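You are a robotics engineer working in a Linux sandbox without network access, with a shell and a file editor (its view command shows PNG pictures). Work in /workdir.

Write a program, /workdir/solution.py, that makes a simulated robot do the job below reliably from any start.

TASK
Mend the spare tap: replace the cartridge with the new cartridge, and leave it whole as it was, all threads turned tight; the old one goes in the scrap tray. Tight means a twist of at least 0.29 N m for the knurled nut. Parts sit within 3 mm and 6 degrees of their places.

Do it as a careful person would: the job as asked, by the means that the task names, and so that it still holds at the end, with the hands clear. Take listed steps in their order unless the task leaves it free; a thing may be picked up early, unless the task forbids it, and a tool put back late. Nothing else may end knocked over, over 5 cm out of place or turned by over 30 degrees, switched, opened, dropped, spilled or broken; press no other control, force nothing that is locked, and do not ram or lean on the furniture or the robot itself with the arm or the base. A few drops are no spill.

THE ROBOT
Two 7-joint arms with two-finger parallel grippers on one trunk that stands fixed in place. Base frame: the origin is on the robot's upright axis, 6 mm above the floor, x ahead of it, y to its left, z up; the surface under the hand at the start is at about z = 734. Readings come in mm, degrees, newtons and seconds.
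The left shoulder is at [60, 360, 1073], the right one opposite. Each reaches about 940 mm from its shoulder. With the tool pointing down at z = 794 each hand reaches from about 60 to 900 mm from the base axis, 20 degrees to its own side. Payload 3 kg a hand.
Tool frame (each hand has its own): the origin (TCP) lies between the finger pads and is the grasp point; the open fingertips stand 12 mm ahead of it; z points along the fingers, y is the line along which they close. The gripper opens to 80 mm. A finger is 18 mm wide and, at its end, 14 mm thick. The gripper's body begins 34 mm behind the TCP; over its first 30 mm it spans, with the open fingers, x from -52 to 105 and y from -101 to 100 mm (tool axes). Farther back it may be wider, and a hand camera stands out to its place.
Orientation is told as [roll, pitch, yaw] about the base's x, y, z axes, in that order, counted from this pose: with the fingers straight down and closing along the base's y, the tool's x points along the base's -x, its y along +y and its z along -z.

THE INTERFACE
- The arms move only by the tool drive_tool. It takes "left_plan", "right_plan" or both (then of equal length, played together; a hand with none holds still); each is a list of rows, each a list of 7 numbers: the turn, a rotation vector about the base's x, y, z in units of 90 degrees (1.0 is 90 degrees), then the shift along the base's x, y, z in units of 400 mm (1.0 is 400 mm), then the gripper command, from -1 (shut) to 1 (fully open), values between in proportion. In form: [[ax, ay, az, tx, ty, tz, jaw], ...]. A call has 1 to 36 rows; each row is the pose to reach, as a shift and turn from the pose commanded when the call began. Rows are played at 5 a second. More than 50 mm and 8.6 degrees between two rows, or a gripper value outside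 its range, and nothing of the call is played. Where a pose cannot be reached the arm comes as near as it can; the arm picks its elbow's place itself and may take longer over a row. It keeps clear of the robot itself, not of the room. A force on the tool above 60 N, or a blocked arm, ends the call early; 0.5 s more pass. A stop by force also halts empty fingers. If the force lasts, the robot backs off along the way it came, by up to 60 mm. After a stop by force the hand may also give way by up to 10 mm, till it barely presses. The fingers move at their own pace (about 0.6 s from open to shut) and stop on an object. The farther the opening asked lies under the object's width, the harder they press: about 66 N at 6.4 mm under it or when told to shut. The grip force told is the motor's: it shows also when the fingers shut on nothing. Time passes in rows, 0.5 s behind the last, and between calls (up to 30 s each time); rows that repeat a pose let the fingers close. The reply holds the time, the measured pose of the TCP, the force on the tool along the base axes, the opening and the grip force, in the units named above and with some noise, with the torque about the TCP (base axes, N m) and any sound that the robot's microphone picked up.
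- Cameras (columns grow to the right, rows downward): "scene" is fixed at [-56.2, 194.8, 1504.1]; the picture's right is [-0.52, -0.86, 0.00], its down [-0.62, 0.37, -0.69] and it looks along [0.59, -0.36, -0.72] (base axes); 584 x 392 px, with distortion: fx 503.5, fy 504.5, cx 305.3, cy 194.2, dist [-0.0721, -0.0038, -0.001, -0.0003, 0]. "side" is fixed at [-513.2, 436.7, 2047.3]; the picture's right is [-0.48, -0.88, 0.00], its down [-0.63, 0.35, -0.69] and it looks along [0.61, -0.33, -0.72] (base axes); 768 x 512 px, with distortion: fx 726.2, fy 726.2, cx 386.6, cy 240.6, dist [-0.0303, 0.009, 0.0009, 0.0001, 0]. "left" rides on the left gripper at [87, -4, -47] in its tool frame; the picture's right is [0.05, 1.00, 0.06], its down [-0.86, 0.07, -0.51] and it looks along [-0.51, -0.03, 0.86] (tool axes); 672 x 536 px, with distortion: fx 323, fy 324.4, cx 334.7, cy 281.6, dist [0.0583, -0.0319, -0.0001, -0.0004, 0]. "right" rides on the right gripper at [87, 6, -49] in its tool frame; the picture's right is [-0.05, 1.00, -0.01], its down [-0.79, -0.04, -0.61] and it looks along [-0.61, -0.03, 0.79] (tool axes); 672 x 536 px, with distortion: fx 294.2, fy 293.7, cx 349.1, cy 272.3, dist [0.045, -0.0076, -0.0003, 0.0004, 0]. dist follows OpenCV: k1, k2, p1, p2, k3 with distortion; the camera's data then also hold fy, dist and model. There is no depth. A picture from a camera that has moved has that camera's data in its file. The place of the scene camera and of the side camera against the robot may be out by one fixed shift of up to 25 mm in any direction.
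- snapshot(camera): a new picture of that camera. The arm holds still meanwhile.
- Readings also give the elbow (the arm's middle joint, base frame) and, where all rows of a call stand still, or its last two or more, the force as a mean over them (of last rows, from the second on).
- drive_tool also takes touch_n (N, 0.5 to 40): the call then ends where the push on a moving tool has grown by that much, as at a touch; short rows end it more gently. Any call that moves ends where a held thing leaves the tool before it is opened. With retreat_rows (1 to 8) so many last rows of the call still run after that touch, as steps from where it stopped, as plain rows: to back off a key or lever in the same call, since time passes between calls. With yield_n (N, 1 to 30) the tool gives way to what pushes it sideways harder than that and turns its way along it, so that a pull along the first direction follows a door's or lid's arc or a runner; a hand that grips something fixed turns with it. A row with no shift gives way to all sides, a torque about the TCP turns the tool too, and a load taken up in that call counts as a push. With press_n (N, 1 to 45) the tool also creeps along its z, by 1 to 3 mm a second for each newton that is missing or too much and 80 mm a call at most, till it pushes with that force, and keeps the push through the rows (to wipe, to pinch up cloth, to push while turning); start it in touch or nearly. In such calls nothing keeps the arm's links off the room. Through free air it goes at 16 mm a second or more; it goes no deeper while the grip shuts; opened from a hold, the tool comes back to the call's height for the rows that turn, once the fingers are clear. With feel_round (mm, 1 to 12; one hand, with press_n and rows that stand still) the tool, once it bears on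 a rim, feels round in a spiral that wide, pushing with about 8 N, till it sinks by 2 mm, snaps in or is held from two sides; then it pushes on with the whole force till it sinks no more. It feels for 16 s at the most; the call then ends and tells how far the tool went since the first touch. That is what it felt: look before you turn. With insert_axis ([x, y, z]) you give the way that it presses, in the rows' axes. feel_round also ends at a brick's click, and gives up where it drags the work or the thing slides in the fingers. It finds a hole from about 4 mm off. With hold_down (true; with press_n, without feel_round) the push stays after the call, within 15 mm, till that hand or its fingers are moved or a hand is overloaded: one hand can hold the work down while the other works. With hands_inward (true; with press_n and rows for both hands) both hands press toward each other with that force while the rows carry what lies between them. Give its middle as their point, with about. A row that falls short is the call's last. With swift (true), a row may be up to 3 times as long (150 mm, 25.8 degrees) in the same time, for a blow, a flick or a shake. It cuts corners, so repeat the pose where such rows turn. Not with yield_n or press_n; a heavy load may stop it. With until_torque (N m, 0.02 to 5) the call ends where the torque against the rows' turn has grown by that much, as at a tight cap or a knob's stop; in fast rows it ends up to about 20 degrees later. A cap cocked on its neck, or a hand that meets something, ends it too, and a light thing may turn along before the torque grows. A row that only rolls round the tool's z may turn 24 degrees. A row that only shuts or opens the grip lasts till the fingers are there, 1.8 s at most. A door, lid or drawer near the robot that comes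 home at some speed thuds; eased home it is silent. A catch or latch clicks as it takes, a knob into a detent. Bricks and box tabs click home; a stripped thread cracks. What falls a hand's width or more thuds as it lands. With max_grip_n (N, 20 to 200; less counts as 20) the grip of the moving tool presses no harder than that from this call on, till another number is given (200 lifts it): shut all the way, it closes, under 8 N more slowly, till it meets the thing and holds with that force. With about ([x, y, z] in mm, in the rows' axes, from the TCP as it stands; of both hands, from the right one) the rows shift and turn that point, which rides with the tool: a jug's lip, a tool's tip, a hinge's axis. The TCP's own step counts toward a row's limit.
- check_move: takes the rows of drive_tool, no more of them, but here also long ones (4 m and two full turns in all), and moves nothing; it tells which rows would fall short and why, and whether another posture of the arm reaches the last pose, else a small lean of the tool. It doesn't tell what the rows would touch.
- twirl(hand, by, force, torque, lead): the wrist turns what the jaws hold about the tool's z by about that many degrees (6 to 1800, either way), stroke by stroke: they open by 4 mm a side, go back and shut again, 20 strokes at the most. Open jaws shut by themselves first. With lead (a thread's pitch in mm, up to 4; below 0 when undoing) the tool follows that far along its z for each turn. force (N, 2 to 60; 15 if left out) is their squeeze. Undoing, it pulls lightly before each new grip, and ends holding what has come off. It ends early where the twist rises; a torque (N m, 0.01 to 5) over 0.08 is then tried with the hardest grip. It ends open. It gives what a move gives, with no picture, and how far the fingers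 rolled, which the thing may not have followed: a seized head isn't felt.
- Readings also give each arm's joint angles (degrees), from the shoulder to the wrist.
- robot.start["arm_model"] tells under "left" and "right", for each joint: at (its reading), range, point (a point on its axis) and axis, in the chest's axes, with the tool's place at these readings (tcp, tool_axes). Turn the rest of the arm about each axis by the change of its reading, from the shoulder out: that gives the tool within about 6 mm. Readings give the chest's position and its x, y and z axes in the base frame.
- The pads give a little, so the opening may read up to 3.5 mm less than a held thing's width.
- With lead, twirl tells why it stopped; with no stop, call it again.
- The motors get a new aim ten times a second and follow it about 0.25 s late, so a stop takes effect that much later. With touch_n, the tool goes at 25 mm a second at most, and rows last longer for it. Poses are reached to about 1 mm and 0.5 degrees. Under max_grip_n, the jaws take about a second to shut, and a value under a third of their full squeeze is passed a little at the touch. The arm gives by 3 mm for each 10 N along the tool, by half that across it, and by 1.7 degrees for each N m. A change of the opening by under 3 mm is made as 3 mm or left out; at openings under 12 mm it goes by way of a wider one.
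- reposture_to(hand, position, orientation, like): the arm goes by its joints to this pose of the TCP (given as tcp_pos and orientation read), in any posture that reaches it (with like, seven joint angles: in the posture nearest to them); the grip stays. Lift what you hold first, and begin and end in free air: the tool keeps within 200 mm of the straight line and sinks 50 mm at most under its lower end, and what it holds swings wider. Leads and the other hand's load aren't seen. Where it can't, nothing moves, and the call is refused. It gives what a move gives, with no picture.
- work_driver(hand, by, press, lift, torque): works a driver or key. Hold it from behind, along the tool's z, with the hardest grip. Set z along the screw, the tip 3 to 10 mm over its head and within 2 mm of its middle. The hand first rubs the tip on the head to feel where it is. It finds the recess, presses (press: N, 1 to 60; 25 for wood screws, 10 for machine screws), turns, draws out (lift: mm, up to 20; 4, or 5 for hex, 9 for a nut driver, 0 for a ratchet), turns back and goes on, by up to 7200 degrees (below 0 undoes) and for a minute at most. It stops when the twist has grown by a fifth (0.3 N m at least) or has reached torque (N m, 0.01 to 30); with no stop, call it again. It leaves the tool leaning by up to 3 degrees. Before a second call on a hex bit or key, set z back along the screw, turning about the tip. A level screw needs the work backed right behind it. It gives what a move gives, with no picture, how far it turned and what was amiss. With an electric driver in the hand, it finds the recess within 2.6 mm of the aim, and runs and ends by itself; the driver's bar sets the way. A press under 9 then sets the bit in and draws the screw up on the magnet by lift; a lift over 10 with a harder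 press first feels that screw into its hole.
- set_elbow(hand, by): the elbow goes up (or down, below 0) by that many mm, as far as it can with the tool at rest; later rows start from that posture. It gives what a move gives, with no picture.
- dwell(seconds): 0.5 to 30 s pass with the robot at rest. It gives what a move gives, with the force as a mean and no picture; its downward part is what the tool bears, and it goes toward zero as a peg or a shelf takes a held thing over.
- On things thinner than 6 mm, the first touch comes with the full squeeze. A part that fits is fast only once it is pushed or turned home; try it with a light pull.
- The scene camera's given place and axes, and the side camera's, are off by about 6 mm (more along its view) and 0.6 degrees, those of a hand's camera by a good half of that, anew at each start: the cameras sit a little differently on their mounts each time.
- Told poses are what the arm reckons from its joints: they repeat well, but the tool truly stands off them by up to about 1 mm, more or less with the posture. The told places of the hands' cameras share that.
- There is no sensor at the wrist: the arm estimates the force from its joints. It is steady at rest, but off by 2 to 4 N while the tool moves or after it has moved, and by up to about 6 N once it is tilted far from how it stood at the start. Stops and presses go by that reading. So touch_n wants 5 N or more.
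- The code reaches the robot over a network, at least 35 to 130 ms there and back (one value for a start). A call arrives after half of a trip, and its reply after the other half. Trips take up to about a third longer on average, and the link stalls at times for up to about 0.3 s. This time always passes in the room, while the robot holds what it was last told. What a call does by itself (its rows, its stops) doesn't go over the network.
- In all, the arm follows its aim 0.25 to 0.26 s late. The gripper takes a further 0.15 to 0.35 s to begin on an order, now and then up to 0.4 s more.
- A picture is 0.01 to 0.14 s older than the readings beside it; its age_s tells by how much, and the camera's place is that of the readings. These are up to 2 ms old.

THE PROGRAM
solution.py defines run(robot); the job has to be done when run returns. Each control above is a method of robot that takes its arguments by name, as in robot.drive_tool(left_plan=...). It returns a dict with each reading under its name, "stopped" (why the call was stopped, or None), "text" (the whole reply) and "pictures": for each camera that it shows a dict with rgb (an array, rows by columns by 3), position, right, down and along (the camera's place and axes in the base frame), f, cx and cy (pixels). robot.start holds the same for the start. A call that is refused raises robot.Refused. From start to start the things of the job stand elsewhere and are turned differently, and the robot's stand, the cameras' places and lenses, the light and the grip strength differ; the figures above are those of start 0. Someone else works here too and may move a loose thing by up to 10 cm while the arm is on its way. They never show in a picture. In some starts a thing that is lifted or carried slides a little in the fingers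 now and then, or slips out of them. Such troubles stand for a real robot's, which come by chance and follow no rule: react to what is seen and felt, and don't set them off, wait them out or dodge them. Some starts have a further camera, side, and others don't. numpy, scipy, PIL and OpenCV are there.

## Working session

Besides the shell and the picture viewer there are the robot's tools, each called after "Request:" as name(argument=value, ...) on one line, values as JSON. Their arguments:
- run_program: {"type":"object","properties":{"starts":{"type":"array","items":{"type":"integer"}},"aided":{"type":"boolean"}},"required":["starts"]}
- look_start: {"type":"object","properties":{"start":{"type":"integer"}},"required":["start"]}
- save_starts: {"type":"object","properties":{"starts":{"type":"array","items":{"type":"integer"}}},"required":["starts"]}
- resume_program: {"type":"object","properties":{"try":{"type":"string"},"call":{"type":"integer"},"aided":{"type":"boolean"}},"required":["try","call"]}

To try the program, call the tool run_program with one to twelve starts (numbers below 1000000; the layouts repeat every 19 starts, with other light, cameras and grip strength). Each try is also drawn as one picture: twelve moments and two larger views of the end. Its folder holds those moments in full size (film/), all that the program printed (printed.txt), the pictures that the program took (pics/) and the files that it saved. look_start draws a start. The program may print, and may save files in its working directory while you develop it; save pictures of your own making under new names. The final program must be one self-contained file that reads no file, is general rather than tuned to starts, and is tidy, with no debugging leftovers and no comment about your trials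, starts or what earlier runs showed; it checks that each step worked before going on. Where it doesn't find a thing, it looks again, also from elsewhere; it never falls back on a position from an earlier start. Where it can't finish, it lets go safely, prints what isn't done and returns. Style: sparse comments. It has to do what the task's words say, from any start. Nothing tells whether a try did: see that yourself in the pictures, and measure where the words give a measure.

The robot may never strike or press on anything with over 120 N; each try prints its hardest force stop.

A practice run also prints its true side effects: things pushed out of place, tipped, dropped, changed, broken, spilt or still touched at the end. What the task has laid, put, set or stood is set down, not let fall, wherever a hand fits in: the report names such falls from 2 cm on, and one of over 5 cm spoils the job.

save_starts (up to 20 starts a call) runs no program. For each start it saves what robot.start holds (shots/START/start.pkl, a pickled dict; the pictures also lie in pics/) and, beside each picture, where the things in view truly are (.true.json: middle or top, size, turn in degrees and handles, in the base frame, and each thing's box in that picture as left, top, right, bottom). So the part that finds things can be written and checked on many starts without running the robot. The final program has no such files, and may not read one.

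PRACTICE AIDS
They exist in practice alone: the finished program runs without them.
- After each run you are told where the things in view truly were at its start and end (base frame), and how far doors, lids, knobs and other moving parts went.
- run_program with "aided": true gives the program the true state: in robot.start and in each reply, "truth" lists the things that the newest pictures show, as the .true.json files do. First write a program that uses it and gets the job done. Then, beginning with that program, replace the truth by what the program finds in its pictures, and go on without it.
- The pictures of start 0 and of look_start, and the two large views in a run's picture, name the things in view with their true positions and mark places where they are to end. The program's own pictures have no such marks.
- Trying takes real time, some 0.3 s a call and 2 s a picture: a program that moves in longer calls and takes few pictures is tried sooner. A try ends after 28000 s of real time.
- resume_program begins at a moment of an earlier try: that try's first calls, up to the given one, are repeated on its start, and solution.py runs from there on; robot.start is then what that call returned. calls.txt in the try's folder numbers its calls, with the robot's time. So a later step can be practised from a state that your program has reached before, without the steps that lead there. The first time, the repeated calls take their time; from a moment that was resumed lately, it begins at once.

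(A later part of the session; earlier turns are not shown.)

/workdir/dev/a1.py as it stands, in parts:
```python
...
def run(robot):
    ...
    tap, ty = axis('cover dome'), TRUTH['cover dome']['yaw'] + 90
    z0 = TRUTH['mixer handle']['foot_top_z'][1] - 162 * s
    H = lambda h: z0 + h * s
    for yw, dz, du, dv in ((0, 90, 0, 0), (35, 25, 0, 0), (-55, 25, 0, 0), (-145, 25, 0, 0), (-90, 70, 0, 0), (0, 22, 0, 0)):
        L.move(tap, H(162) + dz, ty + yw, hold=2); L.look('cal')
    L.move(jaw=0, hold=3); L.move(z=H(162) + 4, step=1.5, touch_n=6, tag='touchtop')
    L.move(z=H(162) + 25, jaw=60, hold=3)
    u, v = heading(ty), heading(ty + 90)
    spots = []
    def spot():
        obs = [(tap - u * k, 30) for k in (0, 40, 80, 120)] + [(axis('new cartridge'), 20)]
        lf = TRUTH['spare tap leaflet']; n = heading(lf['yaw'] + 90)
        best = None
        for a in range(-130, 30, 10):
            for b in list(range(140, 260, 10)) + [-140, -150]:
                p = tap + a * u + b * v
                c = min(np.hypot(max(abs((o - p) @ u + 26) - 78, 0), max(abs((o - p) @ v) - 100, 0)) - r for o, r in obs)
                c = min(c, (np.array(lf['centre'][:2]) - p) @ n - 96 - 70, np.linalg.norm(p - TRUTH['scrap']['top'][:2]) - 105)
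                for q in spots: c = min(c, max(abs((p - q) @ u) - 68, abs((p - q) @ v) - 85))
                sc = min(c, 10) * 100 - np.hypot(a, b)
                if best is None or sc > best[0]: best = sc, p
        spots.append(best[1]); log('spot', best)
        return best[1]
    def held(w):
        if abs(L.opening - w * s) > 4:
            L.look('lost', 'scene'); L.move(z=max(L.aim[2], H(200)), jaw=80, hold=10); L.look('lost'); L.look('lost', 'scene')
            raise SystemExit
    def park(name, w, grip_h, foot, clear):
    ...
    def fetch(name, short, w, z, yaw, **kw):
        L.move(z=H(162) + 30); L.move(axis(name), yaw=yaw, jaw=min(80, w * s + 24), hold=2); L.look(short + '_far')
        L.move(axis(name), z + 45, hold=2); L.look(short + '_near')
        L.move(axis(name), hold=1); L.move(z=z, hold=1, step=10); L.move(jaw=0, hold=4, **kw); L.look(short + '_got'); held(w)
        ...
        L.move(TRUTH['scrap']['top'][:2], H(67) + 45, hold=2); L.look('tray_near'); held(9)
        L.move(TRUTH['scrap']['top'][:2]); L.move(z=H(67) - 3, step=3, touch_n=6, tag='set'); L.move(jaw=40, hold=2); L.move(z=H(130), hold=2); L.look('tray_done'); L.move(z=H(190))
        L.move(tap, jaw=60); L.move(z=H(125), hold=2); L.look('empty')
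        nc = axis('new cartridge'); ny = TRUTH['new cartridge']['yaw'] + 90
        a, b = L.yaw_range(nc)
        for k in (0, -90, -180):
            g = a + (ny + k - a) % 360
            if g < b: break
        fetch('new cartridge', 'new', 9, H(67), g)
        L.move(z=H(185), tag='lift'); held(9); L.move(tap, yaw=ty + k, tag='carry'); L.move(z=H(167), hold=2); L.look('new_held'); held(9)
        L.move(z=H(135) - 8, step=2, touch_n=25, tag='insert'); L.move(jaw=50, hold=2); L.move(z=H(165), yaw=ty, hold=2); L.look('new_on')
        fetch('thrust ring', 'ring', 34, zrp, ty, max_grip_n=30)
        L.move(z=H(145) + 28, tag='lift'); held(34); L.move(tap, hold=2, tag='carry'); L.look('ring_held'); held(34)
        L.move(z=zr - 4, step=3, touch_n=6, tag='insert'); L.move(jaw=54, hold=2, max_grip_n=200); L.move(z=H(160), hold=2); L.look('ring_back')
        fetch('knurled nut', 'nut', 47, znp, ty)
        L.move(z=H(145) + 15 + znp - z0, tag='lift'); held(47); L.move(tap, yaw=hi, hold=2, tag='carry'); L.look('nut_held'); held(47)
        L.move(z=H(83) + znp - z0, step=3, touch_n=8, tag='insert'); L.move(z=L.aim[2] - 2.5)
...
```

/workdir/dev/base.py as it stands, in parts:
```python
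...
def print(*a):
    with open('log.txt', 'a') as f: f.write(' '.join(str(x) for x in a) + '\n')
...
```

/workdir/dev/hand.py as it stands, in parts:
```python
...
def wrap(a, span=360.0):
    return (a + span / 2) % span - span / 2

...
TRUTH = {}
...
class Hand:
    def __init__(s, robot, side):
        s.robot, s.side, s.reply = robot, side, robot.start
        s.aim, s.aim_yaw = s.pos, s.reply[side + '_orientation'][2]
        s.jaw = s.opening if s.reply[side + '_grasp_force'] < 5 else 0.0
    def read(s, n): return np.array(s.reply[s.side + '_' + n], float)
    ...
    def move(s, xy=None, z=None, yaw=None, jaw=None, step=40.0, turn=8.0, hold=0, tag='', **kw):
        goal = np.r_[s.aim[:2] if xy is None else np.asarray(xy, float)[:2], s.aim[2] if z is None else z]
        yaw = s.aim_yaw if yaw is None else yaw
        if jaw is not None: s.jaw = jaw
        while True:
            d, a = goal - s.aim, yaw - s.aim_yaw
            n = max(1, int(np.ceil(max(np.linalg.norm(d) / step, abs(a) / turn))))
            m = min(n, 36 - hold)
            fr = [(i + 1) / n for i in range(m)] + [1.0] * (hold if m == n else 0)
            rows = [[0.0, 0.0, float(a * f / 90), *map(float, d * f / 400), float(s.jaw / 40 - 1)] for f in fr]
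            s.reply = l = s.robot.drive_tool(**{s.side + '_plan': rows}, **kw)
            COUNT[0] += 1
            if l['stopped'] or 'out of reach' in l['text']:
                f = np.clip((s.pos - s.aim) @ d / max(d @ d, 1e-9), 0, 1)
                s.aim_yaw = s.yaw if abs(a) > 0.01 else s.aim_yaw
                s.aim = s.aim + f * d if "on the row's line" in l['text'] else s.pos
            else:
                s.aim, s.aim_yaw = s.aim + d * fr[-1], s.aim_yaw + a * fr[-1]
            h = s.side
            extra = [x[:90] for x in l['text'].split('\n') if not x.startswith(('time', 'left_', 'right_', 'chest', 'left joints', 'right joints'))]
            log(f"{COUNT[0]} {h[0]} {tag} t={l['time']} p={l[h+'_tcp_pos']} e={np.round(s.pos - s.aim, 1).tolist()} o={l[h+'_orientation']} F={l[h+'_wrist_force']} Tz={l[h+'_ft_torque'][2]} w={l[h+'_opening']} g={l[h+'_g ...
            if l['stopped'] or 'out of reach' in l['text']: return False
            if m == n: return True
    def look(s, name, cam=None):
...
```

```bash
cd /workdir; tail -12 runs/011_start2/log.txt | cut -c1-260; echo; sed -n '20,30p' runs/011_start3/log.txt | cut -c1-200; echo; grep -n "insert\|snug" runs/011_start3/log.txt | cut -c1-330; tail -22 runs/011_start3/log.txt | cut -c1-220
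```

```text
42 l  t=57.0 p=[506.2, 62.2, 852.5] e=[0.2, 0.2, -0.3] o=[0.0, -0.1, -4.2] F=[-0.9, 0.9, -2.9] Tz=0.02 w=74.5 g=0
43 l  t=58.8 p=[506.3, 61.9, 852.7] e=[0.3, -0.1, -0.1] o=[0.0, -0.1, -4.2] F=[-0.9, 0.5, -2.5] Tz=0.0 w=54.0 g=36
44 look dome_ref
45 l pull t=61.4 p=[506.4, 61.8, 872.8] e=[0.4, -0.2, 0.0] o=[0.0, -0.1, -4.2] F=[-0.2, 1.5, -3.1] Tz=-0.05 w=54.0 g=36 heard: pop cover dome:[506, 62, 859] y-94 t0
46 l lift t=62.7 p=[506.2, 62.3, 929.5] e=[0.2, 0.3, -0.1] o=[0.0, -0.1, -4.2] F=[-0.6, -0.2, -0.9] Tz=-0.02 w=54.1 g=36 cover dome:[506, 63, 915] y-94 t0
47 look dome_up
spot (np.float64(838.754845034029), array([416.42896966, -72.07844914]))
48 l carry t=64.5 p=[416.1, -72.2, 929.2] e=[0.0, 0.0, 0.0] o=[0.0, 0.3, -4.0] F=[-1.1, 1.2, -2.8] Tz=-0.07 w=36.1 g=0 heard: thud stopped in row 5 (left hand): the held thing left the tool; the commanded pose is now the  cover dome:[429, -55, 761] y-95 t0
49 look lost cover dome:[429, -55, 758] y-95 t0
50 l  t=67.3 p=[416.5, -72.2, 936.6] e=[0.4, 0.0, -0.5] o=[0.0, 0.3, -4.0] F=[-0.4, 1.5, -2.6] Tz=-0.12 w=79.6 g=0 cover dome:[429, -55, 757] y-95 t0
51 look lost
52 look lost

20 look cal
21 l  t=28.5 p=[516.1, -78.7, 911.7] e=[0.1, 0.3, -0.3] o=[0.2, -0.2, -3.0] F=[1.7, -2.9, 0.1] Tz=0.2 w=80.0 g=0
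22 look cal
23 l  t=30.8 p=[516.1, -78.6, 911.8] e=[0.1, 0.4, -0.2] o=[0.2, -0.2, -3.0] F=[1.6, -2.9, 0.1] Tz=0.2 w=0.0 g=45
24 l touchtop t=34.0 p=[516.0, -79.0, 895.9] e=[0.0, 0.0, 0.0] o=[0.2, -0.1, -3.0] F=[1.1, -0.3, 2.4] Tz=0.14 w=0.0 g=45 stopped in row 12 (left hand): the force on the tool changed by as much as was 
25 l  t=35.5 p=[516.0, -78.6, 914.9] e=[0.0, 0.4, -0.1] o=[-0.1, 0.0, -3.0] F=[-0.1, -2.4, -0.9] Tz=0.09 w=60.3 g=0 mixer handle:[484, -78, 874] y-93 t0
26 l  t=36.5 p=[515.9, -78.4, 875.9] e=[-0.1, 0.6, -0.2] o=[-0.1, 0.0, -3.1] F=[0.6, -2.9, -0.9] Tz=0.07 w=60.3 g=0
27 l  t=38.3 p=[515.8, -78.9, 875.9] e=[-0.2, 0.1, -0.2] o=[-0.1, 0.0, -3.0] F=[0.5, -4.5, -1.1] Tz=0.06 w=39.8 g=59
28 look handle_ref
29 l pull t=41.0 p=[515.8, -78.5, 896.2] e=[-0.2, 0.5, 0.1] o=[-0.1, 0.0, -3.0] F=[-0.4, -0.8, 0.7] Tz=0.07 w=39.8 g=59 heard: pop mixer handle:[484, -77, 894] y-93 t0
30 l lift t=42.2 p=[515.9, -78.6, 902.0] e=[-0.1, 0.4, 0.0] o=[-0.1, 0.0, -3.0] F=[1.2, -2.1, -2.3] Tz=0.1 w=39.8 g=59 mixer handle:[484, -77, 900] y-93 t0

156:152 l insert t=236.8 p=[516.5, -78.7, 863.0] e=[0.5, 0.3, 7.7] o=[0.0, 0.0, -93.1] F=[-2.9, 1.2, 15.3] Tz=0.06 w=9.0 g=59 new cartridge:[515, -79, 835] y-93 t0
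172:168 l insert t=262.6 p=[515.7, -79.2, 847.8] e=[-0.3, -0.2, 0.0] o=[0.0, 0.0, -3.1] F=[0.1, -2.0, 1.6] Tz=0.26 w=33.4 g=28 stopped in row 20 (left hand): the force on the tool changed by as much as was asked; the  thrust ring:[516, -79, 839] y-93 t0
188:184 l insert t=285.5 p=[516.1, -78.8, 846.5] e=[0.1, 0.2, 0.0] o=[0.0, 0.1, 56.0] F=[-1.6, -2.6, 0.4] Tz=0.19 w=46.2 g=59 stopped in row 26 (left hand): the force on the tool changed by as much as was asked; the  knurled nut:[516, -79, 835] y57 t0
211:207 l snug t=373.9 p=[516.2, -78.9, 843.6] e=[0.0, 0.1, 0.0] o=[0.0, 0.0, 36.4] F=[0.0, -0.3, -0.1] Tz=0.54 w=45.8 g=55
212:208 l snug t=375.1 p=[516.2, -79.0, 843.6] e=[0.0, 0.0, 0.0] o=[0.0, 0.0, 34.9] F=[0.2, -1.8, 0.0] Tz=0.37 w=45.8 g=55 knurled nut:[516, -79, 830] y-78 t0
213:209 l snug t=376.3 p=[516.2, -79.0, 843.6] e=[0.0, 0.0, 0.0] o=[0.0, 0.0, 33.5] F=[1.3, -1.6, -0.6] Tz=0.48 w=45.8 g=56 knurled nut:[516, -79, 830] y-79 t0
214:210 l snug t=377.5 p=[516.2, -79.0, 843.6] e=[0.0, 0.0, 0.0] o=[0.0, 0.0, 32.2] F=[0.4, -3.7, -0.2] Tz=0.67 w=45.8 g=56 knurled nut:[516, -79, 830] y-80 t0
215:211 l snug t=378.7 p=[516.2, -79.0, 843.6] e=[0.0, 0.0, 0.0] o=[0.0, 0.0, 32.2] F=[0.0, -4.0, -0.2] Tz=1.37 w=45.8 g=55
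207 l snug t=373.9 p=[516.2, -78.9, 843.6] e=[0.0, 0.1, 0.0] o=[0.0, 0.0, 36.4] F=[0.0, -0.3, -0.1] Tz=0.54 w=45.8 g=55
208 l snug t=375.1 p=[516.2, -79.0, 843.6] e=[0.0, 0.0, 0.0] o=[0.0, 0.0, 34.9] F=[0.2, -1.8, 0.0] Tz=0.37 w=45.8 g=55 knurled nut:[516, -79, 830] y-78 t0
209 l snug t=376.3 p=[516.2, -79.0, 843.6] e=[0.0, 0.0, 0.0] o=[0.0, 0.0, 33.5] F=[1.3, -1.6, -0.6] Tz=0.48 w=45.8 g=56 knurled nut:[516, -79, 830] y-79 t0
210 l snug t=377.5 p=[516.2, -79.0, 843.6] e=[0.0, 0.0, 0.0] o=[0.0, 0.0, 32.2] F=[0.4, -3.7, -0.2] Tz=0.67 w=45.8 g=56 knurled nut:[516, -79, 830] y-80 t0
211 l snug t=378.7 p=[516.2, -79.0, 843.6] e=[0.0, 0.0, 0.0] o=[0.0, 0.0, 32.2] F=[0.0, -4.0, -0.2] Tz=1.37 w=45.8 g=55
212 l  t=380.3 p=[516.3, -79.0, 843.6] e=[0.1, 0.0, 0.0] o=[0.0, 0.0, 29.9] F=[0.3, -2.0, -0.5] Tz=0.07 w=65.8 g=0
213 l  t=381.9 p=[516.0, -79.0, 887.8] e=[-0.2, 0.0, -0.2] o=[0.0, 0.0, 29.9] F=[0.1, -3.3, 0.1] Tz=0.14 w=65.8 g=0
214 l  t=383.9 p=[516.1, -79.4, 888.3] e=[-0.1, -0.4, 0.3] o=[0.0, -0.1, -2.6] F=[1.3, -2.0, -0.5] Tz=-0.01 w=65.8 g=0
215 look nut_back
216 l  t=384.9 p=[516.5, -79.0, 920.1] e=[0.3, 0.0, 0.1] o=[0.0, -0.1, -2.6] F=[1.6, -2.0, 0.0] Tz=0.02 w=65.8 g=0
217 l  t=386.9 p=[401.8, 69.9, 919.8] e=[-0.2, -0.1, -0.2] o=[0.0, -0.1, -2.7] F=[1.1, -1.9, 0.3] Tz=0.1 w=75.9 g=0
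218 look dome_far
219 l  t=388.6 p=[401.8, 69.6, 827.8] e=[-0.2, -0.4, -0.2] o=[0.0, -0.1, -2.6] F=[-0.6, -1.6, 0.8] Tz=-0.02 w=75.9 g=0
220 look dome_near
221 l  t=389.8 p=[401.9, 69.6, 827.9] e=[-0.1, -0.4, -0.1] o=[0.0, -0.1, -2.6] F=[-0.6, -1.6, 0.9] Tz=-0.01 w=75.9 g=0
222 l  t=391.6 p=[401.9, 70.1, 782.5] e=[-0.1, 0.1, -0.5] o=[0.0, -0.1, -2.6] F=[0.1, -4.7, 0.8] Tz=0.08 w=75.9 g=0
223 l  t=393.3 p=[403.7, 66.2, 795.5] e=[0.0, 0.0, 0.0] o=[-0.6, -0.2, -2.6] F=[-1.4, -2.1, 11.5] Tz=0.03 w=0.0 g=40 stopped in row 4 (left hand): the held thing left the tool; the commanded pose is now the  cover dome:[
224 look dome_got
225 look lost
226 l  t=397.2 p=[403.2, 67.6, 922.8] e=[-0.5, 1.4, -4.8] o=[-0.3, -0.3, -2.7] F=[-0.2, -2.3, -1.7] Tz=0.22 w=80.0 g=0 cover dome:[404, 72, 757] y-93 t90
227 look lost
228 look lost
```

```bash
cd /workdir; grep "cover dome" runs/011_start3/log.txt | cut -c1-300; sed -n '50,58p' runs/011_start3/log.txt | cut -c1-200; grep "^spot" runs/011_start3/log.txt
```

```text
45 l pull t=61.5 p=[515.6, -78.5, 866.3] e=[-0.4, 0.5, -0.1] o=[-0.1, -0.1, -3.0] F=[1.0, -0.4, -1.8] Tz=0.19 w=52.0 g=59 heard: pop cover dome:[516, -79, 853] y-93 t0
46 l lift t=62.9 p=[515.5, -78.8, 920.7] e=[-0.5, 0.2, -0.1] o=[-0.1, -0.1, -3.0] F=[-0.3, -1.7, -1.6] Tz=0.04 w=52.2 g=59 cover dome:[516, -79, 907] y-93 t0
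48 l carry t=64.8 p=[443.3, 65.4, 921.0] e=[-0.1, 0.4, 0.2] o=[-0.1, -0.1, -3.0] F=[0.4, -2.5, 2.4] Tz=0.09 w=52.2 g=59 cover dome:[444, 66, 907] y-93 t0
49 l lower t=66.4 p=[442.9, 66.0, 787.3] e=[-0.5, 1.0, 0.1] o=[-0.1, -0.1, -3.0] F=[0.4, -1.5, 0.2] Tz=0.08 w=52.2 g=60 cover dome:[443, 66, 774] y-93 t0 mixer handle:[488, 63, 743] y-93 t14
50 l set t=67.9 p=[443.6, 64.7, 783.0] e=[0.2, -0.3, 0.0] o=[-0.1, -0.4, -3.0] F=[-2.2, -1.1, -0.1] Tz=0.19 w=52.2 g=59 stopped in row 5 (left hand): the force on the tool changed by as much as was asked; the c cover dome:[444, 65, 769] y-93 t0 mixer handle:[487, 62, 741] y-93 t21
51 l  t=69.5 p=[443.2, 65.3, 782.9] e=[-0.2, 0.3, -0.1] o=[-0.1, -0.4, -3.0] F=[0.1, -0.7, 1.3] Tz=0.11 w=71.3 g=0 cover dome:[402, 70, 757] y-97 t90 mixer handle:[493, 62, 747] y-93 t0
223 l  t=393.3 p=[403.7, 66.2, 795.5] e=[0.0, 0.0, 0.0] o=[-0.6, -0.2, -2.6] F=[-1.4, -2.1, 11.5] Tz=0.03 w=0.0 g=40 stopped in row 4 (left hand): the held thing left the tool; the commanded pose is now the  cover dome:[404, 65, 757] y-93 t90
226 l  t=397.2 p=[403.2, 67.6, 922.8] e=[-0.5, 1.4, -4.8] o=[-0.3, -0.3, -2.7] F=[-0.2, -2.3, -1.7] Tz=0.22 w=80.0 g=0 cover dome:[404, 72, 757] y-93 t90
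48 l carry t=64.8 p=[443.3, 65.4, 921.0] e=[-0.1, 0.4, 0.2] o=[-0.1, -0.1, -3.0] F=[0.4, -2.5, 2.4] Tz=0.09 w=52.2 g=59 cover dome:[444, 66, 907] y-93 t0
49 l lower t=66.4 p=[442.9, 66.0, 787.3] e=[-0.5, 1.0, 0.1] o=[-0.1, -0.1, -3.0] F=[0.4, -1.5, 0.2] Tz=0.08 w=52.2 g=60 cover dome:[443, 66, 774] y-93 t0 mixer handle:[488, 63, 743] y-93 t14
50 l set t=67.9 p=[443.6, 64.7, 783.0] e=[0.2, -0.3, 0.0] o=[-0.1, -0.4, -3.0] F=[-2.2, -1.1, -0.1] Tz=0.19 w=52.2 g=59 stopped in row 5 (left hand): the force on the tool changed by as much as was as
51 l  t=69.5 p=[443.2, 65.3, 782.9] e=[-0.2, 0.3, -0.1] o=[-0.1, -0.4, -3.0] F=[0.1, -0.7, 1.3] Tz=0.11 w=71.3 g=0 cover dome:[402, 70, 757] y-97 t90 mixer handle:[493, 62, 747] y-93 t0
52 l  t=70.9 p=[442.9, 65.1, 827.9] e=[-0.5, 0.1, -0.1] o=[-0.1, 0.2, -2.9] F=[0.7, -3.8, -1.4] Tz=-0.01 w=71.3 g=0
53 look dome_parked
54 l  t=72.2 p=[442.6, 65.4, 914.8] e=[-0.8, 0.4, -0.2] o=[-0.1, 0.1, -2.9] F=[1.1, -1.7, 0.2] Tz=0.15 w=71.3 g=0
55 l  t=73.8 p=[516.1, -78.9, 914.5] e=[0.1, 0.1, -0.5] o=[0.1, 0.3, -2.9] F=[-0.6, -2.2, 1.3] Tz=0.19 w=66.2 g=0
56 l  t=75.1 p=[516.0, -78.9, 887.7] e=[0.0, 0.1, -0.3] o=[-0.1, 0.1, -2.9] F=[-0.7, -2.2, 1.8] Tz=0.12 w=66.2 g=0
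spot (np.float64(859.9999999999972), array([523.32703387,  60.80813487]))
spot (np.float64(838.754845034029), array([443.43667109,  64.99501137]))
spot (np.float64(833.5668302290676), array([ 418.796308 , -214.0978988]))
spot (np.float64(760.0), array([528.5606295 , 160.67108834]))
```

```bash
cd /workdir
python3 - <<'EOF'
s=open('dev/hand.py').read()
s=s.replace("s.jaw = s.opening if","s.jaw = min(80.0, s.opening) if")
s=s.replace("        if jaw is not None: s.jaw = jaw\n","        if jaw is not None: s.jaw = min(80.0, jaw)\n        s.goal = goal, yaw\n")
open('dev/hand.py','w').write(s)
s=open('dev/a1.py').read()
s=s.replace("for q in spots: c = min(c, max(abs((p - q) @ u) - 68, abs((p - q) @ v) - 85))",
"for q in spots + [q - 75 * u for q in spots[:1]]: c = min(c, max(abs((p - q) @ u) - 68, abs((p - q) @ v) - 85))")
s=s.replace("""            L.look('lost', 'scene'); L.move(z=max(L.aim[2], H(200)), jaw=80, hold=10); L.look('lost'); L.look('lost', 'scene')
            raise SystemExit""","""            goal, gyaw = L.goal
            name, gh = {40: ('mixer handle', 19 * s), 52: ('cover dome', 38 * s), 47: ('knurled nut', 29 * s), 34: ('thrust ring', 13.5), 9: ('new cartridge' if 'new' in spots_tag else 'cartridge', 67 * s)}[w]
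            L.move(z=max(L.aim[2], H(260)), jaw=80, hold=10); L.look('lost'); L.look('lost', 'scene')
            t = TRUTH[name]; print('LOST', name, L.reply['time'], t['centre'], t['tilt'])
            if t['tilt'] > 5 and not (w == 34 and t['tilt'] > 175) or len(spots_tag) > 5: raise SystemExit
            spots_tag.append('x')
            fetch(name, 'again', w, t['foot_top_z'][0] + gh, ty + wrap(t['yaw'] + 90 - ty) * (w in (40, 9)))
            L.move(z=H(220)); L.move(goal[:2], yaw=gyaw); L.move(z=goal[2], hold=1); held(w)""")
s=s.replace("    spots = []\n","    spots = []; spots_tag = []\n")
s=s.replace("        fetch('new cartridge'","        spots_tag.append('new'); fetch('new cartridge'")
open('dev/a1.py','w').write(s)
EOF
cat dev/hand.py dev/a1.py > solution.py
```

```text
(no output)
```

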